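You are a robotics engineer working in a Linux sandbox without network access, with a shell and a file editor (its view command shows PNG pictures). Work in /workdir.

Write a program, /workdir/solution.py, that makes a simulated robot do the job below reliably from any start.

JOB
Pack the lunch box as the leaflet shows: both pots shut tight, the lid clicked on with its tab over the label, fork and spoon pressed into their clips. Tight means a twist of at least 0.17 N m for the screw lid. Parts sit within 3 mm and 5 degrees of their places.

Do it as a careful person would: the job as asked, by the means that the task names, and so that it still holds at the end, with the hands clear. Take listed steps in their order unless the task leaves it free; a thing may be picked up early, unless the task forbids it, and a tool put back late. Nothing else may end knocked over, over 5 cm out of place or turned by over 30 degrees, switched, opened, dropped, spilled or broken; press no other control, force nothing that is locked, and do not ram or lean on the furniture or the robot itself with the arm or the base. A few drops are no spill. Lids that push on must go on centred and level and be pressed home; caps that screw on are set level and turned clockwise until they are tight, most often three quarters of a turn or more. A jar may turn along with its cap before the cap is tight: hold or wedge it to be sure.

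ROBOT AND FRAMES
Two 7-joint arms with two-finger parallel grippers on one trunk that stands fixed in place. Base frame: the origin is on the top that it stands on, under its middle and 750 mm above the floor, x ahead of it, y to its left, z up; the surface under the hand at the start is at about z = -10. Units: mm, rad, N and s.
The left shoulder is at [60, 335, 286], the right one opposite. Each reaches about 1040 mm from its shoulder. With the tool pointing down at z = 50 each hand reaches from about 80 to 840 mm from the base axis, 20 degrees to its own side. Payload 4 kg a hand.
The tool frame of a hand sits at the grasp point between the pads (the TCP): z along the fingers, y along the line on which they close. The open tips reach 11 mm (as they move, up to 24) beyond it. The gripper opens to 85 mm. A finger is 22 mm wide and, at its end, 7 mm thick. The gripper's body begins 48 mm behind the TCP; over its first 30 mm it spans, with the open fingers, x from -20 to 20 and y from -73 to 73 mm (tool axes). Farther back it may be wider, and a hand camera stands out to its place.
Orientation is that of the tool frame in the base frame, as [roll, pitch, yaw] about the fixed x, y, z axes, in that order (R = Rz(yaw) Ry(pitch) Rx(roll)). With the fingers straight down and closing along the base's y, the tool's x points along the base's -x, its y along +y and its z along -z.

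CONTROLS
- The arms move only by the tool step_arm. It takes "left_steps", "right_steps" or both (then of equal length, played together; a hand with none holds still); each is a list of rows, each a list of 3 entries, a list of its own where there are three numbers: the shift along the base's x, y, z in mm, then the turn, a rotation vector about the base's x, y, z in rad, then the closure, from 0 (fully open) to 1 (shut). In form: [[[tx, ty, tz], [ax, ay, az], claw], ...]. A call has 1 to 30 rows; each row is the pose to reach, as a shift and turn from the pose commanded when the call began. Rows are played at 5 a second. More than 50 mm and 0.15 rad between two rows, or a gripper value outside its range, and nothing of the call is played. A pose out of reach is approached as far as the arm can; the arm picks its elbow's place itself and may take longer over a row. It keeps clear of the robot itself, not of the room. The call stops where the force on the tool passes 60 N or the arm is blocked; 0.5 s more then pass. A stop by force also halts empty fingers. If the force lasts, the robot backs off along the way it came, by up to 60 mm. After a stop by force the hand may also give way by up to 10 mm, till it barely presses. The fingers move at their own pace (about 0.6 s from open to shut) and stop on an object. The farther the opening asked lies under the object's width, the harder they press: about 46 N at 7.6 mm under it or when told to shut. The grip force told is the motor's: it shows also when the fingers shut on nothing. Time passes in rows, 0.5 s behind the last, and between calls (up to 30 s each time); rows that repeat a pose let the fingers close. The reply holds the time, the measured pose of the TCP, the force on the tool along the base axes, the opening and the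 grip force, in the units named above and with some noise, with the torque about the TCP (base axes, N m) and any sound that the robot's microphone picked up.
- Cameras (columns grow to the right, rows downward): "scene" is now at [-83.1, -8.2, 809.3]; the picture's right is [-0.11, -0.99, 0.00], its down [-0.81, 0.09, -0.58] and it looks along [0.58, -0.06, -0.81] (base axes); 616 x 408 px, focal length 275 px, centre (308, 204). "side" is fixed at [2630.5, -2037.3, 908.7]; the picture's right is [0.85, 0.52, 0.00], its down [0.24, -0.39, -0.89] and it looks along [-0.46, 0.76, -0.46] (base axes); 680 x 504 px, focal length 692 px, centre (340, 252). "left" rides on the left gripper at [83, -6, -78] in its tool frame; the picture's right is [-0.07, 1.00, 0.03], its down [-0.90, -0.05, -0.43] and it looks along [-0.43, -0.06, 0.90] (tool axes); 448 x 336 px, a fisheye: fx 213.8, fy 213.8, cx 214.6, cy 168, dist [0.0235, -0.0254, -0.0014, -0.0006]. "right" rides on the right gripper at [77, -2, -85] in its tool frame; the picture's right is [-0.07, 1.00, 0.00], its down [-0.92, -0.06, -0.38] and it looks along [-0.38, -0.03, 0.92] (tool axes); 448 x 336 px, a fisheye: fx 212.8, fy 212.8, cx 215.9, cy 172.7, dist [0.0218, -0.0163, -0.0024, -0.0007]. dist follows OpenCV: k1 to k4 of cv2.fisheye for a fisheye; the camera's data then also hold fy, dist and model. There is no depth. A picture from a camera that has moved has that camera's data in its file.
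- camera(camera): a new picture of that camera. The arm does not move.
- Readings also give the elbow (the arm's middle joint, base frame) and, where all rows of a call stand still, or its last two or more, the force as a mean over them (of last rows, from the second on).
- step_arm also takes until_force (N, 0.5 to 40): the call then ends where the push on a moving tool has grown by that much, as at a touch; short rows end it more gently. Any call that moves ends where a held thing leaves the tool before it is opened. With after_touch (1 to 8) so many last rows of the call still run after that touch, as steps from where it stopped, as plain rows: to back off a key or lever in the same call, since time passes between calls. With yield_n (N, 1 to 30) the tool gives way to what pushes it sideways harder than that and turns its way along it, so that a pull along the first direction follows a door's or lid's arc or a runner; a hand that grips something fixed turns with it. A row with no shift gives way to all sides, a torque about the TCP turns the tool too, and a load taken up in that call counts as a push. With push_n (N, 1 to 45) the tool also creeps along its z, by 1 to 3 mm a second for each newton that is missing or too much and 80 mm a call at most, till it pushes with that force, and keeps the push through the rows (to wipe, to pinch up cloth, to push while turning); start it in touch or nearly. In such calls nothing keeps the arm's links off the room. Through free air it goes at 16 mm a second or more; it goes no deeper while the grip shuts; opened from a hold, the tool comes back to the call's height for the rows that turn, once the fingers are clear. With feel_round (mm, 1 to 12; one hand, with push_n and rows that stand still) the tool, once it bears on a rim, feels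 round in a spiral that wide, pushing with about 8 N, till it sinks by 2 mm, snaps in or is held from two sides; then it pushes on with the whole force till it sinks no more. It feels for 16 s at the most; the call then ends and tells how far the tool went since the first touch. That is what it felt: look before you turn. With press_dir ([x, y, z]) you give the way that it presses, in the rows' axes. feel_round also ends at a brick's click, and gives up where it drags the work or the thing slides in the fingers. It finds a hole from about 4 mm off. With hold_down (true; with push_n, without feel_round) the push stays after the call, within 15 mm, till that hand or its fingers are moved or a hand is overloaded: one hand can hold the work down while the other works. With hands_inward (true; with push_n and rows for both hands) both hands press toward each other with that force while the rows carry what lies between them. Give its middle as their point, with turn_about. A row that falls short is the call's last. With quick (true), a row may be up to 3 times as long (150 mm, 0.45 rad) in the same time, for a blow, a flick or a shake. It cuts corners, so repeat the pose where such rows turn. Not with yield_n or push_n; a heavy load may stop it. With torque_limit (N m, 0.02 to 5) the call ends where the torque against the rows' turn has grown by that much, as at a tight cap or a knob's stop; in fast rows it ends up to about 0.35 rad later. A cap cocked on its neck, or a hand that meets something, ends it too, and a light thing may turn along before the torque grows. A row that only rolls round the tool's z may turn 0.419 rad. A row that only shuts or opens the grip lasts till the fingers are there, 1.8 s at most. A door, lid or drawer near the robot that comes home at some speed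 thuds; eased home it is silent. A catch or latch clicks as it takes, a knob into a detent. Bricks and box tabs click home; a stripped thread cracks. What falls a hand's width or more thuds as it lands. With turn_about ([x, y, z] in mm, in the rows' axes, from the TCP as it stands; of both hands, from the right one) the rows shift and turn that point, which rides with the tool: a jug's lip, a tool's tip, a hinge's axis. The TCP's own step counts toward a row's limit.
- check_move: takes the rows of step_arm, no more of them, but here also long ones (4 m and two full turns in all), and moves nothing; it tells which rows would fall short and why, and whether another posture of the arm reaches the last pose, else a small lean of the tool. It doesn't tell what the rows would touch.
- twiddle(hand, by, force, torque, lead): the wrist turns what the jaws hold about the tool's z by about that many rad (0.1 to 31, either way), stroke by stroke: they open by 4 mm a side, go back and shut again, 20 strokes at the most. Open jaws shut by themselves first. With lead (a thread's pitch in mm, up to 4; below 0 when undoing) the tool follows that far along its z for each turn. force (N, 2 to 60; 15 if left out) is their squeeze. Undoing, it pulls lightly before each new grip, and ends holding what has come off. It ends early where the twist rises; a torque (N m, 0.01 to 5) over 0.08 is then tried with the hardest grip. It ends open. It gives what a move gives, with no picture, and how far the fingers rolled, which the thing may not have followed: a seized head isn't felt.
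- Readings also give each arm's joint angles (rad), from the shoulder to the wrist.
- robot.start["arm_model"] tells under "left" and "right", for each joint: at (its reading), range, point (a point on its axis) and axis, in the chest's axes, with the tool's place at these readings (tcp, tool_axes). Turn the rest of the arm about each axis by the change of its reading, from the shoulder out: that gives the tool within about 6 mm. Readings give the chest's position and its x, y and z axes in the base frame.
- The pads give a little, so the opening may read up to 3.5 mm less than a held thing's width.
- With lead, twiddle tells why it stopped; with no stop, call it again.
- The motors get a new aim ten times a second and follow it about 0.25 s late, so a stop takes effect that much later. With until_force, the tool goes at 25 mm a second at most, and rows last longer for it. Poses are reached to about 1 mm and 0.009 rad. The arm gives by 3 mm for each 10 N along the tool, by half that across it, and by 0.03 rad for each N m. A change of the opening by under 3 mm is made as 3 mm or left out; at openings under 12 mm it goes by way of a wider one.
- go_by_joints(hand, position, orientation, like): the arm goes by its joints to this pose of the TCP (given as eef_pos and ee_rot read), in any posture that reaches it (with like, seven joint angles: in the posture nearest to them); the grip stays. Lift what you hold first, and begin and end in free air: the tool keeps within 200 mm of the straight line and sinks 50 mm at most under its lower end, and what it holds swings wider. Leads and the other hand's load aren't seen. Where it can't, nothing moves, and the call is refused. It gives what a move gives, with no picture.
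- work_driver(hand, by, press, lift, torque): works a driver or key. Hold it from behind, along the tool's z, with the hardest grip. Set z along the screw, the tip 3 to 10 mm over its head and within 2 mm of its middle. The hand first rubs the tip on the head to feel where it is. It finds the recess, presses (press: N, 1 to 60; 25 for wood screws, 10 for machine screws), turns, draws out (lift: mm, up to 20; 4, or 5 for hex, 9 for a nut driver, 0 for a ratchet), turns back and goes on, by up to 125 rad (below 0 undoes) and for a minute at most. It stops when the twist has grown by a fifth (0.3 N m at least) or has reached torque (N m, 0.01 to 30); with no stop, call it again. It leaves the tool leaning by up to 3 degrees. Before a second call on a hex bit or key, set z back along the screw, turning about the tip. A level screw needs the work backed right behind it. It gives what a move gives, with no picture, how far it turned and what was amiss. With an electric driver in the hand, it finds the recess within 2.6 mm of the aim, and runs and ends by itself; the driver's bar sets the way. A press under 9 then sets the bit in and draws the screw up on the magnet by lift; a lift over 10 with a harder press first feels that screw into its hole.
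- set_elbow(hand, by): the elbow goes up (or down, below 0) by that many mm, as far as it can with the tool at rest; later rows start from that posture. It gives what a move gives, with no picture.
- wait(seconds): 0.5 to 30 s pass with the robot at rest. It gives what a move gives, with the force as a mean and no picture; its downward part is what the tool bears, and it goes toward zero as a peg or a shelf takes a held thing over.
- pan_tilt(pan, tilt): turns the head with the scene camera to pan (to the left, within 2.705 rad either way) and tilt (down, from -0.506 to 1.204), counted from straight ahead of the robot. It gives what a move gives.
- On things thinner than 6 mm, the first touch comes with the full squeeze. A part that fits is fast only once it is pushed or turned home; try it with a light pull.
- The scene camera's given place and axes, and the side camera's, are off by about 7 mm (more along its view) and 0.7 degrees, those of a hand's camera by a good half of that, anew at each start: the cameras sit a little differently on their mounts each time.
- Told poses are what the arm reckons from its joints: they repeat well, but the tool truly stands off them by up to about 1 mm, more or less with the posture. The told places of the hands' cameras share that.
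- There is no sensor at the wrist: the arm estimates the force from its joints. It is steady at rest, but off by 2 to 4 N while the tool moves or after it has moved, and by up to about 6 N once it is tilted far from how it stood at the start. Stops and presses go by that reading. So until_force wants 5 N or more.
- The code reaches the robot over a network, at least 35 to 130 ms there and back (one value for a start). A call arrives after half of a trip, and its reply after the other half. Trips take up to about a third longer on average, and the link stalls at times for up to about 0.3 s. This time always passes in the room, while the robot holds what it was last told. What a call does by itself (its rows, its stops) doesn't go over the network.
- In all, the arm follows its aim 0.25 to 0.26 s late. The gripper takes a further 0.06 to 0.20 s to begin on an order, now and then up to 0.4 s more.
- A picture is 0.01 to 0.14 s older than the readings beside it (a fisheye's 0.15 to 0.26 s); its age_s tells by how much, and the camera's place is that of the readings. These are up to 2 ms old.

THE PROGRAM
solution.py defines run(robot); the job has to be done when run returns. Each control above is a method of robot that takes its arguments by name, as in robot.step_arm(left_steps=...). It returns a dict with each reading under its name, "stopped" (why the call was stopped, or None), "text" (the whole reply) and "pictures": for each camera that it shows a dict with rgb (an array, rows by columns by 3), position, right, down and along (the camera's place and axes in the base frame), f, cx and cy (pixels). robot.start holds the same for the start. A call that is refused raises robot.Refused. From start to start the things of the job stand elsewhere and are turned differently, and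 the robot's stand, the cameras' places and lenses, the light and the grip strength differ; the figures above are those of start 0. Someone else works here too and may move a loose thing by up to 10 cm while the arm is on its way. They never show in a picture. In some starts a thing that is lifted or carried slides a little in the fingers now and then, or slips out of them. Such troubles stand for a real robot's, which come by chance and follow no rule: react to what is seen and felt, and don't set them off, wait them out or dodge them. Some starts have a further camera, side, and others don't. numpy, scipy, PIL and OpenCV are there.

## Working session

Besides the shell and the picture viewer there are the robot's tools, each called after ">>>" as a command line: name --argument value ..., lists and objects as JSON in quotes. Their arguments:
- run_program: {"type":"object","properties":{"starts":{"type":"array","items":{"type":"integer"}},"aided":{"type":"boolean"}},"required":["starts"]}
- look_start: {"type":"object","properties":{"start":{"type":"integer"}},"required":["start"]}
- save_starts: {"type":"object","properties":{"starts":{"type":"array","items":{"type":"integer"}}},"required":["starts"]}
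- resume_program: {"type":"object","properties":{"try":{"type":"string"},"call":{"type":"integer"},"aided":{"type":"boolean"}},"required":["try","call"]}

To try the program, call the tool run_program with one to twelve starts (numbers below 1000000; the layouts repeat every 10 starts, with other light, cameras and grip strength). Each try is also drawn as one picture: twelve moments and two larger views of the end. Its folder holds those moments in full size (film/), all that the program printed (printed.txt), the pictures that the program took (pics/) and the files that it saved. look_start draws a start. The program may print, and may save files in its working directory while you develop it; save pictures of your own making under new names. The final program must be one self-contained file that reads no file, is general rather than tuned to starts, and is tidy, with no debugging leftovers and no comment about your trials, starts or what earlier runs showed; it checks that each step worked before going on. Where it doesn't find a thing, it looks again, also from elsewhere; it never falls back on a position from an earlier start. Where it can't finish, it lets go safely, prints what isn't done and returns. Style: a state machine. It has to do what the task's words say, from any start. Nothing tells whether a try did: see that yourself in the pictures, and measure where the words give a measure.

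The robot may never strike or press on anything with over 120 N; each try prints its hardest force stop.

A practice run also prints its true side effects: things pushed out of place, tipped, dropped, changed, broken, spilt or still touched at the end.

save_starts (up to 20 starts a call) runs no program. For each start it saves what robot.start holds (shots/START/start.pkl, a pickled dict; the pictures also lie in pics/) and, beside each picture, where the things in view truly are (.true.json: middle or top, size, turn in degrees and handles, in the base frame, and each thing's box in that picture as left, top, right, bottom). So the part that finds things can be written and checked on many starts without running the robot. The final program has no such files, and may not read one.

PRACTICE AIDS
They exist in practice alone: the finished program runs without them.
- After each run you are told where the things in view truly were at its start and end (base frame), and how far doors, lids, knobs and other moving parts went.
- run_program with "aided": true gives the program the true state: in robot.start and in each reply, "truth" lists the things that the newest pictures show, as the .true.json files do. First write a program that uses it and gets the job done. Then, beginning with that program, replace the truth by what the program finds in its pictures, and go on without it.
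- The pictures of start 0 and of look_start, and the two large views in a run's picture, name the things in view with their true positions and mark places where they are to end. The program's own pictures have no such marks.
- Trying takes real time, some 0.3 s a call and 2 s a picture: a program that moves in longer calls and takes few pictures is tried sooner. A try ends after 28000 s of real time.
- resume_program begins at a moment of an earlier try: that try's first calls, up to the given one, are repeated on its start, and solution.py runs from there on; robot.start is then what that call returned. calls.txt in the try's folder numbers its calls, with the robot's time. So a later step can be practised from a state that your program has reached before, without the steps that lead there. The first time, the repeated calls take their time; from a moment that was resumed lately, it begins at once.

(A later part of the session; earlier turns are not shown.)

View /workdir/tmp/m.png

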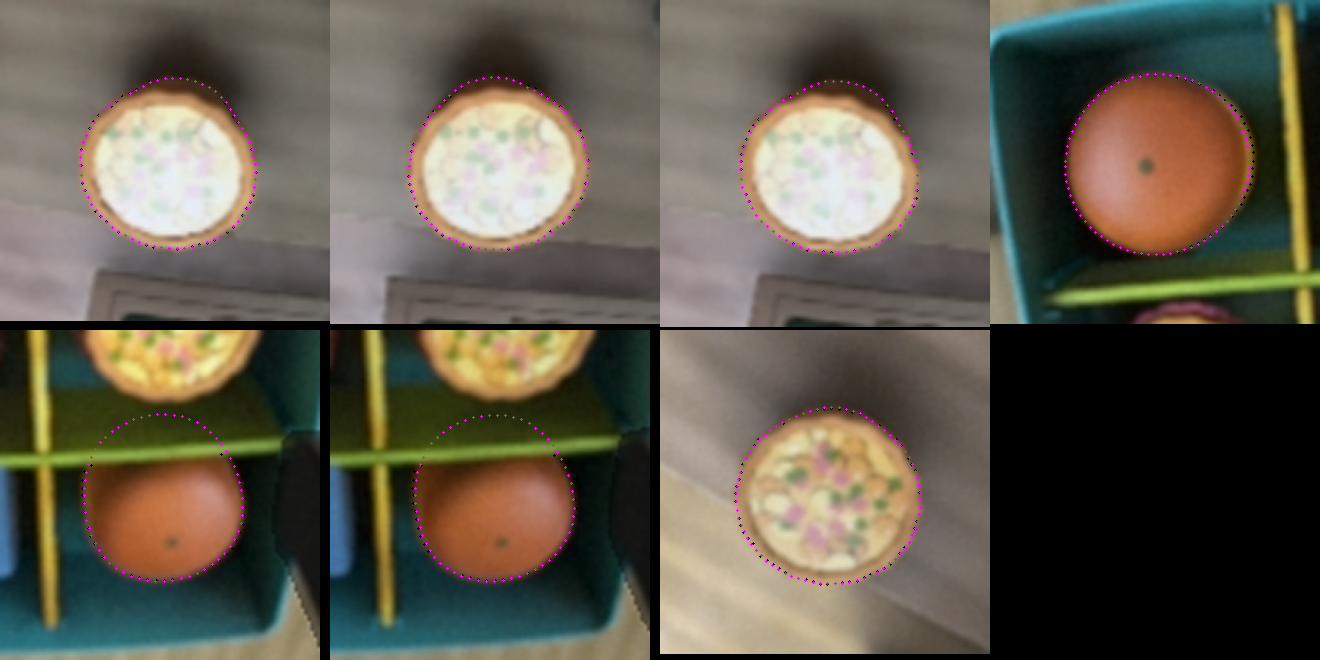

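```bash
cd /workdir && wc -l src/*.py && cat src/a_geom.py src/b_view.py
```

```text
  113 src/a_geom.py
  195 src/b_view.py
  158 src/c_kinds.py
  314 src/e_hand.py
  235 src/f_bench.py
  462 src/g_packer.py
    4 src/z_run.py
 1481 total
"""Packs the lunch box in the order of its leaflet.

A state machine (Packer) takes each part through locate, grasp, carry, seat, release, fasten and
check. All places come from the cameras: the known shapes of the set are searched for by colour
and then fitted to the edges in the pictures of the hand cameras, which are first calibrated on
the box itself. Seats, snaps and the twist of the screw lid are checked by touch and by sound.
"""

import time
from collections import namedtuple
from enum import Enum, auto
from functools import lru_cache
from itertools import product
from operator import itemgetter

import cv2
import numpy as np
from scipy.spatial.transform import Rotation

PI = np.pi
UP = np.array([0.0, 0.0, 1.0])
LEVERS = np.array([1, 1, 1, 100, 100, 100])  # weigh the turn of a step against its shift
first_item = itemgetter(0)
inverse = np.linalg.inv


# ---------------------------------------------------------------------------
# Geometry. A pose is a 4 x 4 matrix, in mm.
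# ---------------------------------------------------------------------------

def pose(place=(0, 0, 0), turn=(0, 0, 0)):
    T = np.eye(4)
    T[:3, :3] = cv2.Rodrigues(np.array(turn, float))[0]
    T[:3, 3] = place
    return T


def level(place, yaw=0.0):
    return pose(place, (0, 0, yaw))


def hand_pose(place, yaw):
    """Fingers straight down, the camera standing out in the direction yaw."""
    return level(place, yaw) @ pose(turn=(PI, 0, 0))


def raised(T, by):
    return pose((0, 0, by)) @ T


def at_height(T, z):
    return raised(T, z - T[2, 3])


def nudged(T, step):
    """T shifted by step[:3] and turned about its origin by step[3:], in base axes."""
    N = pose(T[:3, 3] + step[:3], step[3:6])
    N[:3, :3] = N[:3, :3] @ T[:3, :3]
    return N


def difference(A, B):
    """The step for which nudged(A, step) is B."""
    turn = Rotation.from_matrix(B[:3, :3] @ A[:3, :3].T).as_rotvec()
    return np.r_[B[:3, 3] - A[:3, 3], turn]


def apply(T, points):
    return np.asarray(points, float) @ T[:3, :3].T + T[:3, 3]


def yaw_of(T):
    return np.arctan2(T[1, 0], T[0, 0])


def tilt_of(T):
    return np.arccos(np.clip(T[2, 2], -1, 1))


def wrap(angle, period=2 * PI):
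    return (angle + period / 2) % period - period / 2


def norm(v):
    return np.linalg.norm(v, axis=-1)


def unit(v):
    return v / (norm(v)[..., None] + 1e-12)


def ramp(v, zero, one):
    return np.clip((v - zero) / (one - zero), 0, 1)


def block(xs, ys, zs):
    return np.array([[x, y, z] for x in xs for y in ys for z in zs], float)


def turned(*profile):
    """Corner points of a body of revolution, from (radius, height) pairs."""
    a = np.arange(40) * PI / 20
    return np.vstack([np.c_[r * np.cos(a), r * np.sin(a), np.full(40, z)] for r, z in profile])


def rounded(half_x, half_y, radius, z):
    """Corner points of a rectangle with round corners."""
    points = []
    for k, (sx, sy) in enumerate(((1, 1), (-1, 1), (-1, -1), (1, -1))):
        for a in (k + np.linspace(0, 1, 5)) * PI / 2:
            points.append((sx * (half_x - radius) + radius * np.cos(a),
                           sy * (half_y - radius) + radius * np.sin(a), z))
    return np.array(points)


# ---------------------------------------------------------------------------
# Pictures
# ---------------------------------------------------------------------------

# Middle and half width of the hue in degrees, least saturation.
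HUES = {"teal": (171, 36, 0.28), "yellow": (49, 18, 0.52), "green": (88, 25, 0.40),
        "orange": (26, 15, 0.56), "pink": (336, 30, 0.30), "red": (359, 21, 0.45),
        "blue": (218, 22, 0.34), "ice": (208, 22, 0.22), "purple": (276, 28, 0.22),
        "crust": (40, 17, 0.45)}


class View:
    """A picture with its camera. `camera` maps (right, down, along) to the base frame."""

    def __init__(self, picture, mount_error=np.eye(4), balance=1.0):
        self.rgb = np.float32(picture["rgb"] / 255 * balance)
        self.tints = self.rgb - 0.9 * cv2.cvtColor(self.rgb, cv2.COLOR_RGB2GRAY)[..., None]
        self.told = pose(picture["position"])
        axes = np.array([picture["right"], picture["down"], picture["along"]], float).T
        self.told[:3, :3] = Rotation.from_matrix(axes).as_matrix()
        self.camera = self.told @ mount_error
        self.focal = np.array([picture["f"], picture.get("fy", picture["f"])], float)
        self.centre = np.array([picture["cx"], picture["cy"]], float) - 0.5
        self.dist = picture["dist"] if picture.get("model") == "fisheye" else None
        lit = (cv2.blur(self.rgb.max(2), (3, 3)) > 0.035).astype(np.uint8)
        lit = cv2.morphologyEx(lit, cv2.MORPH_CLOSE, np.ones((15, 15), np.uint8))
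        self.clear = self.lit = cv2.erode(lit, np.ones((7, 7), np.uint8)).astype(np.float32)
        self.hsv = cv2.split(cv2.cvtColor(cv2.GaussianBlur(self.rgb, (0, 0), 0.6), cv2.COLOR_RGB2HSV))
        hue, saturation, _ = self.hsv
        self.shades = np.intp(hue / 10) * (saturation > 0.15) * 6 + np.intp(saturation * 5.9)
        self.masks = {}

    @property
    def eye(self):
        return self.camera[:3, 3]

    def project(self, points):
        c = (np.asarray(points, float) - self.eye) @ self.camera[:3, :3]
        if self.dist is None:
            return self.centre + self.focal * c[..., :2] / np.maximum(c[..., 2:], 1)
        r = np.hypot(c[..., 0], c[..., 1]) + 1e-9
        angle = np.minimum(np.arctan2(r, c[..., 2]), 1.45)
        bent = angle * np.polyval([*self.dist[::-1], 1], angle * angle)
        return self.centre + self.focal * c[..., :2] * (bent / r)[..., None]

    def sight(self, points):
        """How well places are seen, from 0 to 1: best from straight above."""
        points = np.array(points, ndmin=3)
        return np.squeeze(sample(self.clear, self.project(points)) * unit(self.eye - points)[..., 2] ** 4)

    def mask(self, colour):
        """How much each pixel looks like the colour, from 0 to 1."""
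        if colour not in self.masks:
            hue, saturation, value = self.hsv
            if colour == "white":
                m = ramp(np.log(value + 0.01) - 3 * saturation, -2, -0.3)
            elif colour == "dark":
                m = ramp(saturation, 0.55, 0.4) * ramp(value, 0.55, 0.25)
            else:
                middle, half, least = HUES[colour]
                glare = ramp(value, 0.8, 0.95)
                half, least = half + 6 * glare, least * (1 - 0.4 * glare)
                m = (ramp(abs(wrap(hue - middle, 360)), half + 4, half - 4)
                     * ramp(saturation, least - 0.08, least + 0.08) * ramp(value, 0.06, 0.14))
            self.masks[colour] = m.astype(np.float32)
        return self.masks[colour]

    def outline(self, corners, spacing=2.5):
        """Points on the outline of a convex body: two corners each and the share of the second."""
        rays = corners - self.eye
        ahead = unit(unit(rays).mean(0))
        across = unit(np.cross(ahead, self.camera[:3, 1] + 0.01 * self.camera[:3, 0]))
        flat = rays @ np.c_[across, np.cross(ahead, across)] / np.maximum(rays @ ahead, 1)[:, None]
        i = cv2.convexHull(np.float32(flat * 200), returnPoints=False)[:, 0]
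        j = np.roll(i, -1)
        run = np.r_[0, np.cumsum(norm(unit(rays[i]) - unit(rays[j])) * self.focal[0] + 1e-9)]
        at = np.arange(min(spacing, run[-1]) / 2, run[-1], spacing)
        k = np.searchsorted(run, at) - 1
        t = (at - run[k]) / (run[k + 1] - run[k])
        near, far = norm(rays[i[k]]), norm(rays[j[k]])
        return i[k], j[k], (t * near / (t * near + (1 - t) * far))[:, None]

    def cover(self, bodies, margin=0):
        """The pixels that these convex bodies cover."""
        covered = np.zeros(self.clear.shape, np.uint8)
        for corners in bodies:
            i, j, t = self.outline(corners)
            line = self.project(corners[i] * (1 - t) + corners[j] * t)
            cv2.fillPoly(covered, [np.int32(np.round(line * 8))], 1, shift=3)
        kernel = np.ones((2 * abs(margin) + 1,) * 2, np.uint8)
        return (cv2.dilate if margin > 0 else cv2.erode)(covered, kernel)

    def likeness(self, colour, corners, clear):
        """How much each pixel looks like a body: by its usual colour, and by the shades that lie
        inside its outline rather than around it. Also gives how much of the inside has the colour."""
        inside, rim, wide = (self.cover([corners], margin) * clear > 0.5 for margin in (-2, 2, 14))
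        own, other = (np.bincount(self.shades[area], minlength=37 * 6) / (area.sum() + 20)
                      for area in (inside, wide & ~rim))
        learnt = np.float32((own + 0.001) / (own + other + 0.002))[self.shades]
        if colour == "white":
            learnt += 5 * np.log(self.hsv[2] + 0.05)
        return self.mask(colour) + learnt, self.mask(colour)[inside]


def sample(image, pixels):
    pixels = np.float32(pixels)
    return cv2.remap(image, pixels[..., 0], pixels[..., 1], cv2.INTER_LINEAR)


def find_edges(image, clear, likeness, pixels, normals, reach):
    """Where the likeness ends along each outward normal: offsets in pixels, found, visible."""
    s = np.arange(-reach - 4, reach + 4.1, 0.5)
    line = pixels[:, None] + s[None, :, None] * normals[:, None]
    side = (normals[:, ::-1] * (0.9, -0.9))[:, None]
    rgb = sum(sample(image, line + k * side) for k in (-1, 0, 1)) / 3
    mask = sum(sample(likeness, line + k * side) for k in (-1, 0, 1)) / 3
    free = sample(clear, line) > 0.99
    k = np.arange(8, len(s) - 8)
    fall = sum(mask[:, k - d] - mask[:, k + d] for d in (2, 3, 4, 5)) / 4
    slope = norm(rgb[:, k + 1] - rgb[:, k - 1])
    score = fall * np.sqrt(slope) * np.exp(-0.5 * (s[k] / reach) ** 2)
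    score *= free[:, k - 4] & free[:, k] & free[:, k + 4]
    best = score.argmax(1)
    rows = np.arange(len(pixels))
    around = rgb[rows[:, None], k[best][:, None] + np.arange(-4, 5)]
    change = unit(around[:, 6:].mean(1) - around[:, :3].mean(1))
    weight = np.maximum(((around[:, 2:] - around[:, :-2]) * change[:, None]).sum(2), 0) ** 2 + 1e-12
    offset = s[k[best]] + weight @ np.arange(-1.5, 1.6, 0.5) / weight.sum(1)
    found = (fall[rows, best] > 0.25) & (slope[rows, best] > 0.02) & (score[rows, best] > 0)
    return offset, found, free[:, len(s) // 2]


class Fit:
    """Parameters of a shape, fitted so that its outlines lie on the edges in some views.

    build(x, view) gives the shape as (colour, corners) of convex bodies; those without a colour
    are clear. The bodies from hidden(view) hide it. `leeway` is how far each parameter is expected
    to be off; 0 keeps it fixed. `tint` is the share of the inside that has the right colour; `merit`
    that of the visible outline that has an edge at its place, and less where the tint is low."""

    def __init__(self, build, start, leeway, views, reaches, hidden=lambda view: []):
        self.build, self.views, self.x = build, views, np.array(start, float)
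        start, leeway = self.x.copy(), np.array(leeway, float)
        steps = np.diag(leeway)[leeway > 0]
        clear = [view.clear * (1 - view.cover(hidden(view))) for view in views]
        u = np.zeros(len(steps))
        self.merit = self.tint = 0.0
        for reach in reaches:
            self.pair_up(views, clear, reach)
            if sum(len(p[2]) for p in self.pairs) < 8:
                return
            slopes = np.array([(self.misses(self.x + 0.01 * d) - self.misses(self.x)) / 0.01
                               for d in steps]).T
            miss, before = self.misses(self.x), u
            for scale in np.geomspace(reach, max(reach / 5, 0.45), 8):
                weight = 1 / (1 + ((miss + slopes @ (u - before)) / scale) ** 2) ** 1.5
                normal = slopes.T @ (slopes * weight[:, None]) + np.eye(len(u))
                u = np.linalg.solve(normal, slopes.T @ (weight * (slopes @ before - miss)))
            self.x = start + u @ steps
        support = (abs(self.misses(self.x)) < 1.1).sum() / max(self.visible, 20)
        self.tint = np.mean(self.tints + [0.5] * 5)
        self.merit = support * ramp(self.tint, 0.03, 0.3)

    def pair_up(self, views, clear, reach):
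        self.pairs, self.tints, self.visible = [], [], 0
        for view, free in zip(views, clear):
            bodies = self.build(self.x, view)
            for n, (colour, corners) in enumerate(bodies):
                if colour is None:
                    continue
                i, j, t = view.outline(corners)
                points = corners[i] * (1 - t) + corners[j] * t
                pixels = view.project(points)
                along = unit(view.project(points + 0.1 * unit(corners[j] - corners[i])) - pixels)
                normals = along[:, ::-1] * (1, -1)
                others = [b for m, (c, b) in enumerate(bodies) if m != n and c == colour]
                own = free * (1 - view.cover(others)) if others else free
                likeness, tints = view.likeness(colour, corners, own)
                self.tints.extend(tints)
                image = view.tints if colour in HUES else view.rgb
                offset, ok, visible = find_edges(image, own, likeness, pixels, normals, reach)
                edges = pixels + offset[:, None] * normals
                self.pairs.append((view, n, i[ok], j[ok], t[ok], edges[ok], normals[ok]))
                self.visible += visible.sum()

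    def misses(self, x):
        bodies = {view: self.build(x, view) for view in self.views}
        out = []
        for view, n, i, j, t, edges, normals in self.pairs:
            corners = bodies[view][n][1]
            pixels = view.project(corners[i] * (1 - t) + corners[j] * t)
            out.append(((pixels - edges) * normals).sum(1))
        return np.concatenate(out)
```

```bash
cd /workdir && cat src/c_kinds.py src/e_hand.py
```

```text
# ---------------------------------------------------------------------------
# The parts of the set, as coloured convex bodies at scale 1; the scale is measured.
# Each origin lies on the part's underside. The box's x points to the right of
# someone who faces the label.
# ---------------------------------------------------------------------------

def prism(half_x, half_y, radius, *heights):
    return np.vstack([rounded(half_x, half_y, radius, z) for z in heights])


def ellipse(middle, half_x, half_y, z):
    return turned((1, z)) * (half_x, half_y, 1) + (middle, 0, 0)


RIM, FLOOR, WALL = 51.0, 3.8, 2.3
BOX_X, BOX_Y = 107.9, 74.8
PITCH = 4.0  # of the screw lid's thread
POT = turned((19.3, 0), (22.1, 24), (20.2, 35))
HANDLE = block((-38, 43), (-5.5, 5.5), (0, 8))
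SHAPES = {
    "box": [("teal", prism(BOX_X, BOX_Y, 8, 0, RIM))],
    "long divider": [("yellow", block((-104.5, 104.5), (-1.4, 1.4), (0, 38)))],
    "short divider": [("green", block((-71.5, 71.5), (-1.4, 1.4), (0, 38)))],
    "raisin pot": [("orange", POT), ("dark", turned((18.5, 35)))],
    "dip pot": [(None, POT), ("white", turned((20, 35)))],
    "screw lid": [("red", turned((24, 0), (24, 11.2)))],
    "snap lid": [("blue", turned((23.5, 0), (24, 11.3)))],
    "baking cup": [("pink", turned((19.5, 0), (26.7, 21.3)))],
    "quiche": [("crust", turned((18, 0), (23.5, 22), (23.5, 25.2)))],
    "clementine": [("orange", turned(*[(25 * np.sin(a) ** 0.23, 19 * (1 - np.cos(a)))
                                      for a in np.linspace(0.2, PI - 0.2, 11)]))],
    "ice pack": [("ice", np.vstack([prism(25.3, 25.3, 5.5, 3.5, 20.9),
                                    prism(21.8, 21.8, 2, 0, 24.4)]))]
    + [("white", apply(level((0, 0, 24.6), k * PI / 3), block((-14, 14), (-1.2, 1.2), (0,))))
       for k in range(3)],
    "box lid": [("teal", prism(110.5, 77.2, 10, 0, 11)),
                ("white", block((-37.3, 37.3), (-6.5, 6.5), (12, 27.4)))]
    + [(colour, block((x - 4.2, x + 4.2), (y - 9, y + 9), (12, 22)))
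       for colour, y in (("yellow", -44), ("purple", 44)) for x in (-47.3, 0)],
    "fork": [("yellow", HANDLE),
             ("yellow", np.vstack([block((43,), (-5.5, 5.5), (5, 8)),
                                   block((52,), (-10.4, 10.4), (5, 8)),
                                   block((82,), (-9, 9), (6, 8))]))],
    "spoon": [("purple", HANDLE),
              ("purple", np.vstack([ellipse(61.5, 19.7, 14.1, 8), ellipse(61.5, 13, 9, 3)]))],
}


# period: the turn after which the part looks the same; 0 if it is round.
# width: across the fingers; held: their opening on it; shut: the first and the last opening to ask
# for a hold; loose: the one to let it go; tips: their height over its underside; offsets: where
# along it to take it.
# entry: how far it goes into its seat; push: the force in N for that, 0 if it is only set down.
# top, spread: where the tips press on it and their opening then; drag: whether it may be dragged;
# inside: the opening at which the fingers fill it.
Handling = namedtuple("Handling", "period width held shut loose tips offsets entry push top spread drag inside",
                      defaults=(0, 0, False, 0))
HANDLING = {
    "box": Handling(PI, 0, 0, (), 0, 0, (), 0, 0),
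    "long divider": Handling(PI, 3, 2, (0, 0), 14, 20, (12, -12, 55, -55), 47, 10),
    "short divider": Handling(PI, 3, 2, (0, 0), 14, 20, (19, -19, 48, -48), 47, 10),
    "raisin pot": Handling(0, 44, 44, (43, 40), 48.5, 18, (0,), 0, 0, 34.7, 30, True),
    "dip pot": Handling(0, 44, 44, (43.3, 40), 48.5, 18, (0,), 0, 0, 34.7, 30, True),
    "screw lid": Handling(0, 48, 47, (41, 41), 53, 3.5, (0,), 9, 7, 11, 28, True),
    "snap lid": Handling(0, 48, 47, (41, 41), 53, 3.5, (0,), 9, 12, 11, 28, True),
    "baking cup": Handling(0, 53, 37, (37, 37), 47, 6, (0,), 0, 0, 2, 0, True, 19),
    "quiche": Handling(0, 47, 44, (44, 42.5), 49, 18, (0,), 0, 0),
    "clementine": Handling(0, 50, 48, (47.3, 45), 52, 16, (0,), 0, 0),
    "ice pack": Handling(PI, 51, 51, (47.5, 47.5), 55, 16, (0,), 0, 0, 24.4, 24, True),
    "box lid": Handling(2 * PI, 13, 12, (0, 0), 28, 14, (0,), 8, 10, 27.4),
    "fork": Handling(2 * PI, 11, 10, (0, 0), 20, 1, (0,), 6, 8, 8),
    "spoon": Handling(2 * PI, 11, 10, (0, 0), 20, 1, (0,), 6, 8, 8),
}


class Part:
    """A part with its place on its base, which is another part or else the box."""

    def __init__(self, kind, place, yaw=0.0, base=None, fastening=None, proud=0.0):
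        self.kind, self.how = kind, HANDLING[kind]
        self.place, self.yaw, self.base = np.array(place, float), yaw, base
        self.fastening, self.proud = fastening, proud  # proud: its height until it is fastened
        self.pose = None  # in the base frame
        self.packed = self.fast = False
        self.tries = self.corrections = 0
        self.snaps = 0  # how many had been heard when it was set on its seat


def leaflet():
    """The parts in the order and at the places that the leaflet shows."""
    left, right, front, back = -70.5, 70.5, -36.5, 36.5
    dividers = [Part("long divider", (0, 0, FLOOR))]
    dividers += [Part("short divider", (x, 0, FLOOR), PI / 2) for x in (-35, 35)]
    pots = [Part("raisin pot", (left, front, FLOOR)), Part("dip pot", (left, back, FLOOR))]
    caps = [Part("screw lid", (0, 0, 26.2), base=pots[0], fastening="screw", proud=6),
            Part("snap lid", (0, 0, 26), base=pots[1], fastening="snap", proud=5.5)]
    cups = [Part("baking cup", (0, y, FLOOR)) for y in (front, back)]
    quiches = [Part("quiche", (0, 0, 2.6), base=cup) for cup in cups]
    sides = [Part("ice pack", (right, front, FLOOR)), Part("clementine", (right, back, FLOOR))]
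    lid = Part("box lid", (0, 0, 43.5), fastening="snap", proud=1.5)
    cutlery = [Part(kind, (-23.5, y, 15.9), base=lid, fastening="snap", proud=1.5)
               for kind, y in (("fork", -44), ("spoon", 44))]
    return dividers + pots + caps + cups + quiches + sides + [lid] + cutlery


def grain(image):
    """The edges of an image as two channels that hold their strength and doubled direction."""
    slope = cv2.Sobel(image, cv2.CV_32F, 1, 0) + 1j * cv2.Sobel(image, cv2.CV_32F, 0, 1)
    doubled = np.atleast_3d(slope ** 2).sum(2)
    return np.dstack([doubled.real, doubled.imag])


def top_view(views, colour, grid, heights):
    """Three channels over a level grid: where the colour shows at two heights, and the edges at
    the upper one. Steep views count most."""
    total, seen = 0, 0.01
    for view in views:
        low, high = (view.project(grid + z * UP) for z in heights)
        weight = sample(view.clear, low) * sample(view.clear, high) * unit(view.eye - grid)[..., 2] ** 4
        mask = np.minimum(sample(view.mask(colour), low), sample(view.mask(colour), high))
        edges = grain(np.log(sample(view.rgb, high) + 0.1))
        total = total + weight[..., None] * np.dstack([mask, edges / (norm(edges)[..., None] + 1)])
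        seen = seen + weight[..., None]
    return np.float32(total / seen)


def search(shape, period, views, frame, spans, count):
    """The best (score, pose) at which the shape may stand, within the spans along a level frame."""
    radius = max(norm(corners[:, :2]).max() for _, corners in shape)
    cell = 5.0 if radius > 120 else 2.5
    yaws = np.arange(0, period, 1.6 * cell / radius) if period else [0]
    half, middle = int(radius / cell) + 5, np.intp(np.array(spans) / cell)
    xs, ys = np.meshgrid(*(np.arange(-n - half, n + half + 1) * cell for n in middle))
    scores = np.zeros((len(yaws), *(2 * middle[::-1] + 1)), np.float32)
    colours = [colour for colour in dict(shape) if colour]
    for colour in colours:
        bodies = [corners for c, corners in shape if c == colour]
        z = np.vstack(bodies)[:, 2]
        layer = top_view(views, colour, apply(frame, np.dstack([xs, ys, 0 * xs])),
                         z.min() + np.ptp(z) * np.array([0.3, 0.92]))
        for score, yaw in zip(scores, yaws):
            inside = np.zeros((2 * half + 1,) * 2, np.uint8)
            for corners in bodies:
                flat = apply(level((0, 0, 0), yaw), corners)[:, :2] / cell + half
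                cv2.fillConvexPoly(inside, cv2.convexHull(np.int32(np.round(flat * 8))), 1, shift=3)
            away = cv2.distanceTransform(1 - inside, cv2.DIST_L2, 3)
            ring, edges = (away > 1.2) & (away < 4.4), grain(np.float32(inside))
            pattern = np.dstack([inside / inside.sum() - ring / ring.sum(), edges / norm(edges).sum()])
            score += cv2.matchTemplate(layer, np.float32(pattern), cv2.TM_CCORR) / (2 * len(colours))
    best, found = scores.max(0), []
    for _ in range(count):
        row, column = np.unravel_index(best.argmax(), best.shape)
        place = np.r_[((column, row) - middle) * cell, 0]
        found.append((float(best[row, column]), frame @ level(place, yaws[scores[:, row, column].argmax()])))
        cv2.circle(best, (int(column), int(row)), 15, -1, -1)
    return found


# ---------------------------------------------------------------------------
# The arms
# ---------------------------------------------------------------------------

class Trouble(Exception):
    """A step did not go as it should."""


class Link:
    """The robot, with its newest readings and a count of the snaps that it has heard."""

    def __init__(self, robot):
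        self.robot, self.readings, self.snaps = robot, dict(robot.start), 0

    def call(self, control, **arguments):
        try:
            reply = getattr(self.robot, control)(**arguments)
        except self.robot.Refused as refusal:
            raise Trouble(f"{control} was refused: {refusal}")
        self.readings.update(reply)
        for line in reply.get("text", "").splitlines():
            self.snaps += line.startswith("heard") and ("snap" in line or "click" in line)
        return reply


def tip_reach(gap):
    """How far the finger tips lie beyond the TCP at this opening."""
    return np.sqrt(57.5 ** 2 - (gap / 2 - 5.5) ** 2) - 33.0


def gripper(gap):
    """The gripper as convex bodies in the tool frame; the two pads come first."""
    y, z = gap / 2, tip_reach(gap)

    def bar(half_width, *section):
        return np.array([(x, y + out, z - up) for x in (-half_width, half_width) for out, up in section])

    pad = prism(11, 18.75, 4.8, y, y + 6.6)[:, [0, 2, 1]] + (0, 0, z - 18.75)
    bracket = bar(7.5, (6.6, 4), (9.7, 6.2), (13.5, 11), (13.5, 46), (6.6, 46))
    knuckle = np.vstack([bar(19.5, (1.5, 44.5), (7.5, 38.5), (11.7, 40.3), (13.5, 44.5), (13.5, 50)),
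                         block((-19.5, 19.5), (6, 20), (-83, -72))])
    lever = np.vstack([bar(14, (13, 45), (31, 45), (31, 57)), block((-14, 14), (25, 68), (-85,))])
    palm = block((-38, 38), (-40, 40), (-140, -65))
    return [body * (1, side, 1) for body in (pad, bracket, knuckle, lever) for side in (1, -1)] + [palm]


def centred(held, period):
    """The pose in the tool frame that a part takes as the fingers shut on it."""
    skew = wrap(yaw_of(held), PI / 2) if period else 0
    held = nudged(held, np.r_[0, 0, 0, 0, 0, -skew])
    held[1, 3] = 0
    return held


@lru_cache(maxsize=None)
def skin(gap):
    """Points all over the gripper and its camera, in the tool frame."""
    camera = block((38, 78, 118), (-32, 0, 32), (-120, -58))
    points = [np.linspace(body[:, None], body[None], 9).reshape(-1, 3) for body in gripper(gap) + [camera]]
    points = np.vstack(points)
    return points[np.unique(np.round(points / (2, 1, 2)), axis=0, return_index=True)[1]]


class Hand:
    OPEN = 85.0
    NEAREST = 245.0  # from shoulder to wrist, with the elbow fully bent
    STIFFNESS = np.array([1, 1, 1, 1, 0.25, 0.25, 0.25]) * 1e6  # of the joints, in N mm / rad

    def __init__(self, link, side):
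        self.link, self.side = link, side
        self.sign = 1 if side == "left" else -1
        self.model = link.readings["arm_model"][side]
        joints = np.array(self.model["point"], float)
        self.shoulder = np.r_[joints[0, :2], joints[1, 2]] + link.readings["chest position"]
        self.length = norm(joints[3] - joints[1]) + norm(joints[5] - joints[3])
        self.wrist = norm(self.model["tcp"] - joints[5])
        self.asked = min(self.gap, self.OPEN)
        self.mount_error, self.balance = np.eye(4), np.ones(3)
        self.unloaded, self.strain = 0.0, np.zeros(6)

    def read(self, name):
        return np.array(self.link.readings[f"{self.side}_{name}"], float)

    @property
    def tcp(self):
        return pose(self.read("eef_pos"), Rotation.from_euler("xyz", self.read("ee_rot")).as_rotvec())

    @property
    def gap(self):
        return float(self.read("finger_gap"))

    @property
    def squeeze(self):
        return float(self.read("finger_force"))

    @property
    def push(self):
        return self.read("ft_force")[2] - self.unloaded

    def look(self):
        time.sleep(0.35)  # a picture is older than its readings
        picture = self.link.call("camera", camera=self.side)["pictures"][self.side]
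        view = View(picture, self.mount_error, self.balance)
        view.tcp, view.gap, view.squeeze = self.tcp, self.gap, self.squeeze
        view.fingers = [apply(self.tcp, body) for body in gripper(self.gap)]
        view.clear = view.lit * (1 - view.cover(view.fingers, 2))
        return view

    def calibrate(self, floor, views, scale=None):
        """Finds how the camera really sits, from views of the box, whose floor has a known height.
        Gives the pose of that floor and, unless it is known, the scale of the box."""
        def build(x, view):
            shift = view.camera @ inverse(view.told @ pose(x[5:8], x[8:]))
            box = prism(BOX_X, BOX_Y, 8, -FLOOR, RIM - FLOOR) * x[4]
            return [("teal", apply(shift @ level(x[:3], x[3]), box))]

        fit = Fit(build, [*floor[:3, 3], yaw_of(floor), scale or 1.02, 0, 0, 0, 0, 0, 0],
                  [10, 10, 0, 0.1, 0 if scale else 0.03, 3, 3, 5, 0.006, 0.006, 0.006],
                  views, (14, 10, 6, 3, 2, 2))
        if fit.merit < 0.55:
            raise Trouble(f"the {self.side} camera's views of the box do not agree")
        self.mount_error = pose(fit.x[5:8], fit.x[8:])
        return level(fit.x[:3], fit.x[3]), fit.x[4]

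    def balance_white(self, views):
        """The gripper is grey."""
        grey = np.mean([view.rgb[view.cover(view.fingers, -6) * view.lit > 0.5].mean(0) for view in views], 0)
        self.balance = self.balance * grey.mean() / grey

    # Reach

    def spare_reach(self, T):
        distance = norm(T[:3, 3] - self.wrist * T[:3, 2] - self.shoulder)
        return min(self.length - distance, distance - self.NEAREST)

    def within_reach(self, T):
        """The pose, shifted along the line from the shoulder as far as it has to be."""
        out = np.r_[unit((T[:3, 3] - self.shoulder)[:2]), 0]
        shifted = [pose(d * out) @ T for d in sorted(range(-400, 101, 5), key=abs)]
        return next((S for S in shifted if self.spare_reach(S) > 15), T)

    def bearing(self, place):
        return np.arctan2(place[1] - self.shoulder[1], place[0] - self.shoulder[0])

    def winding(self, T):
        """About how far the last joint stands from its middle at this pose, anticlockwise."""
        return wrap(yaw_of(T) - self.bearing(T[:3, 3]))

    def above(self, place, winding=0.0):
        return self.within_reach(hand_pose(place, self.bearing(place) + winding))

    def effort(self, T):
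        """A cost that grows as the pose nears the end of the arm's reach or of its last joint."""
        spare, winding = min(self.spare_reach(T), self.spare_reach(raised(T, 70))), abs(self.winding(T))
        return 0.4 * winding ** 2 + 200 * max(winding - 2.5, 0) + 3 * ramp(spare, 150, 0) + 5 * max(20 - spare, 0)

    @property
    def home(self):
        return self.above(self.shoulder + (500, self.sign * 170, 0))

    def straighten(self):
        """Goes home by the joints, into the posture with the elbow up and the last joint at its middle."""
        orientation = Rotation.from_matrix(self.home[:3, :3]).as_euler("xyz")
        try:
            self.link.call("go_by_joints", hand=self.side, position=self.home[:3, 3].tolist(),
                           orientation=orientation.tolist(), like=[0.0, 0.55, 0.0, 1.2, 0.0, 1.4, 0.0])
        except Trouble as trouble:
            print(trouble)
            self.park()

    # Moves through the air

    def rows(self, steps, **options):
        """Plays these steps from the present aim; gives why the call was stopped, or ''."""
        claw = float(np.clip(1 - self.asked / self.OPEN, 0, 1))
        rows = [[list(map(float, s[:3])), list(map(float, s[3:])), claw] for s in steps]
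        reply = self.link.call("step_arm", **{f"{self.side}_steps": rows}, **options)
        if reply["stopped"]:
            self.strain = np.zeros(6)
        return reply["stopped"] or ""

    def line(self, step, count, **options):
        count = int(np.clip(np.ceil(count), 1, 30))
        return self.rows([np.array(step, float) * (k + 1) / count for k in range(count)], **options)

    def path(self, goals, pace):
        """Poses that lead through the goals, never turning the last joint across its end."""
        poses, now = [], self.tcp
        wound = -self.sign * self.read("joint angles")[6]
        wound += wrap(self.winding(now) - wound)
        for goal in goals:
            spin = self.winding(goal) - wound + self.bearing(goal[:3, 3]) - self.bearing(now[:3, 3])
            if abs(wrap(spin)) < 0.2 and norm((goal - now)[:2, 3]) < 30:
                spin = wrap(spin)
            step = difference(nudged(now, np.r_[0, 0, 0, 0, 0, spin]), goal)
            lean = level((0, 0, 0), -spin)[:3, :3] @ step[3:]
            rows = max(norm(step[:3]) / pace, (abs(spin) + norm(lean)) / 0.145)
            speeds = np.r_[0.4, np.ones(max(int(np.ceil(rows - 0.8)), 0)), 0.4]
            for t in np.cumsum(speeds) / speeds.sum():
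                poses.append(nudged(nudged(now, t * np.r_[step[:3], lean]), np.r_[0, 0, 0, 0, 0, t * spin]))
            wound += spin - self.bearing(goal[:3, 3]) + self.bearing(now[:3, 3])
            now = goal
        return poses

    def go(self, *goals, gap=None, pace=45):
        """Through free air along these poses."""
        self.asked = self.asked if gap is None else gap
        poses, origin = self.path(goals, pace), self.tcp
        while poses:
            stopped = self.rows([difference(origin, T) for T in poses[:21]])
            if stopped and "left the tool" not in stopped:
                raise Trouble(f"the {self.side} arm was stopped: {stopped}")
            if stopped:
                misses = [difference(self.tcp, T) * LEVERS for T in poses[:21]]
                reached = int(np.argmin(norm(np.array(misses))))
                origin, poses = self.tcp, poses[reached:]
            else:
                origin, poses = poses[:21][-1], poses[21:]
        miss = difference(self.tcp, goals[-1])
        if norm(miss[:3]) > 15 or norm(miss[3:]) > 0.08:
            raise Trouble(f"the {self.side} arm fell short by {norm(miss[:3]):.0f} mm")

    def travel(self, goal, height, gap=None, pace=45):
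        """To the goal, crossing at this height at least."""
        ends = [at_height(T, height) for T in (self.tcp, goal) if T[2, 3] < height - 3]
        if gap is not None and self.tcp[2, 3] < height - 25:
            self.go(ends.pop(0), pace=20)
        self.go(*ends, goal, gap=gap, pace=pace)

    def park(self):
        if norm((self.home - self.tcp)[:3, 3]) > 20:
            self.travel(self.home, max(min(self.tcp[2, 3] + 80, 170), 130), self.OPEN)

    def settle(self, goal):
        """Takes out the small error that a move leaves."""
        for _ in range(3):
            miss = difference(self.tcp, goal)
            if norm(miss[:3]) < 0.5 and norm(miss[3:]) < 0.005:
                break
            self.line(miss, max(norm(miss[:3]) / 10, norm(miss[3:]) / 0.1))

    def set_gap(self, gap):
        self.asked = gap
        self.rows(np.zeros((3, 6)))

    def grip(self, first, last):
        """Shuts to the first opening, and then anew a little further each time till it feels a hold."""
        for gap in np.arange(first, last - 0.1, -0.7):
            if gap < first:
                self.set_gap(first + 4)
            self.set_gap(gap)
            if self.squeeze > 1.2:
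                break

    # Moves in touch

    def lower(self, goal, pace=5.0, force=8):
        """Straight to the goal, unless it is stopped twice at one place; tells whether it was."""
        self.unloaded = self.read("ft_force")[2]
        for _ in range(4):
            before = self.tcp
            step = difference(before, goal)
            if "force" not in self.line(step, norm(step[:3]) / pace, until_force=force):
                return False
            if norm((self.tcp - before)[:3, 3]) < 2:
                break
            pace = min(pace, 2)
        return True

    def touch(self, lowest):
        """Comes to rest on what lies below; gives the height of the finger tips there."""
        if self.lower(lowest, 2.5, 6):
            self.press(6, lowest[2, 3])
        if self.tcp[2, 3] < lowest[2, 3] + 1.5:
            raise Trouble(f"the {self.side} fingers met nothing")
        return self.tcp[2, 3] - tip_reach(self.gap)

    def give(self):
        """The step of the aim that adds a newton of push straight down and none sideways."""
        T, place, columns = pose(self.link.readings["chest position"]), self.tcp[:3, 3], []
        for point, axis, angle in zip(np.array(self.model["point"]), np.array(self.model["axis"]),
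                                      self.read("joint angles") - self.model["at"]):
            turning = T[:3, :3] @ axis
            columns.append(np.r_[np.cross(turning, place - apply(T, point)), turning])
            T = T @ pose(point, angle * axis) @ pose(-point)
        jacobian = np.array(columns).T
        return -jacobian @ (jacobian[2] / self.STIFFNESS) - (0, 0, 0.28, 0, 0, 0)

    def press(self, force, lowest):
        """From a touch, pushes down till the force is reached, a snap is heard or the TCP is
        at the lowest height."""
        snaps = self.link.snaps
        for _ in range(12):
            missing, before = force - self.push, self.push
            if missing < 1.5 or self.link.snaps > snaps or self.tcp[2, 3] < lowest:
                break
            step = self.give() * min(0.9 * missing, 12)
            self.strain += step
            self.line(step, -step[2] / 2.5)
            # Where the work gave way, the arm did not bend as the step had allowed for.
            spare = step - self.give() * (self.push - before)
            if spare[2] < -2.5 and self.strain.any():
                self.strain -= spare
                self.line(-spare * (1, 1, 0, 1, 1, 1), 1)

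    def ease_off(self, lift=0.0):
        """Takes the push away as it was built up, and then rises."""
        back, self.strain = -self.strain, np.zeros(6)
        steps = list(np.linspace(0, back, int(back[2] / 6) + 2)[1:])
        goal = raised(self.tcp, lift)
        if self.rows(steps + [back + (0, 0, min(h, lift), 0, 0, 0) for h in np.arange(4, lift + 4, 4)]) and lift:
            self.go(goal, pace=10)
```

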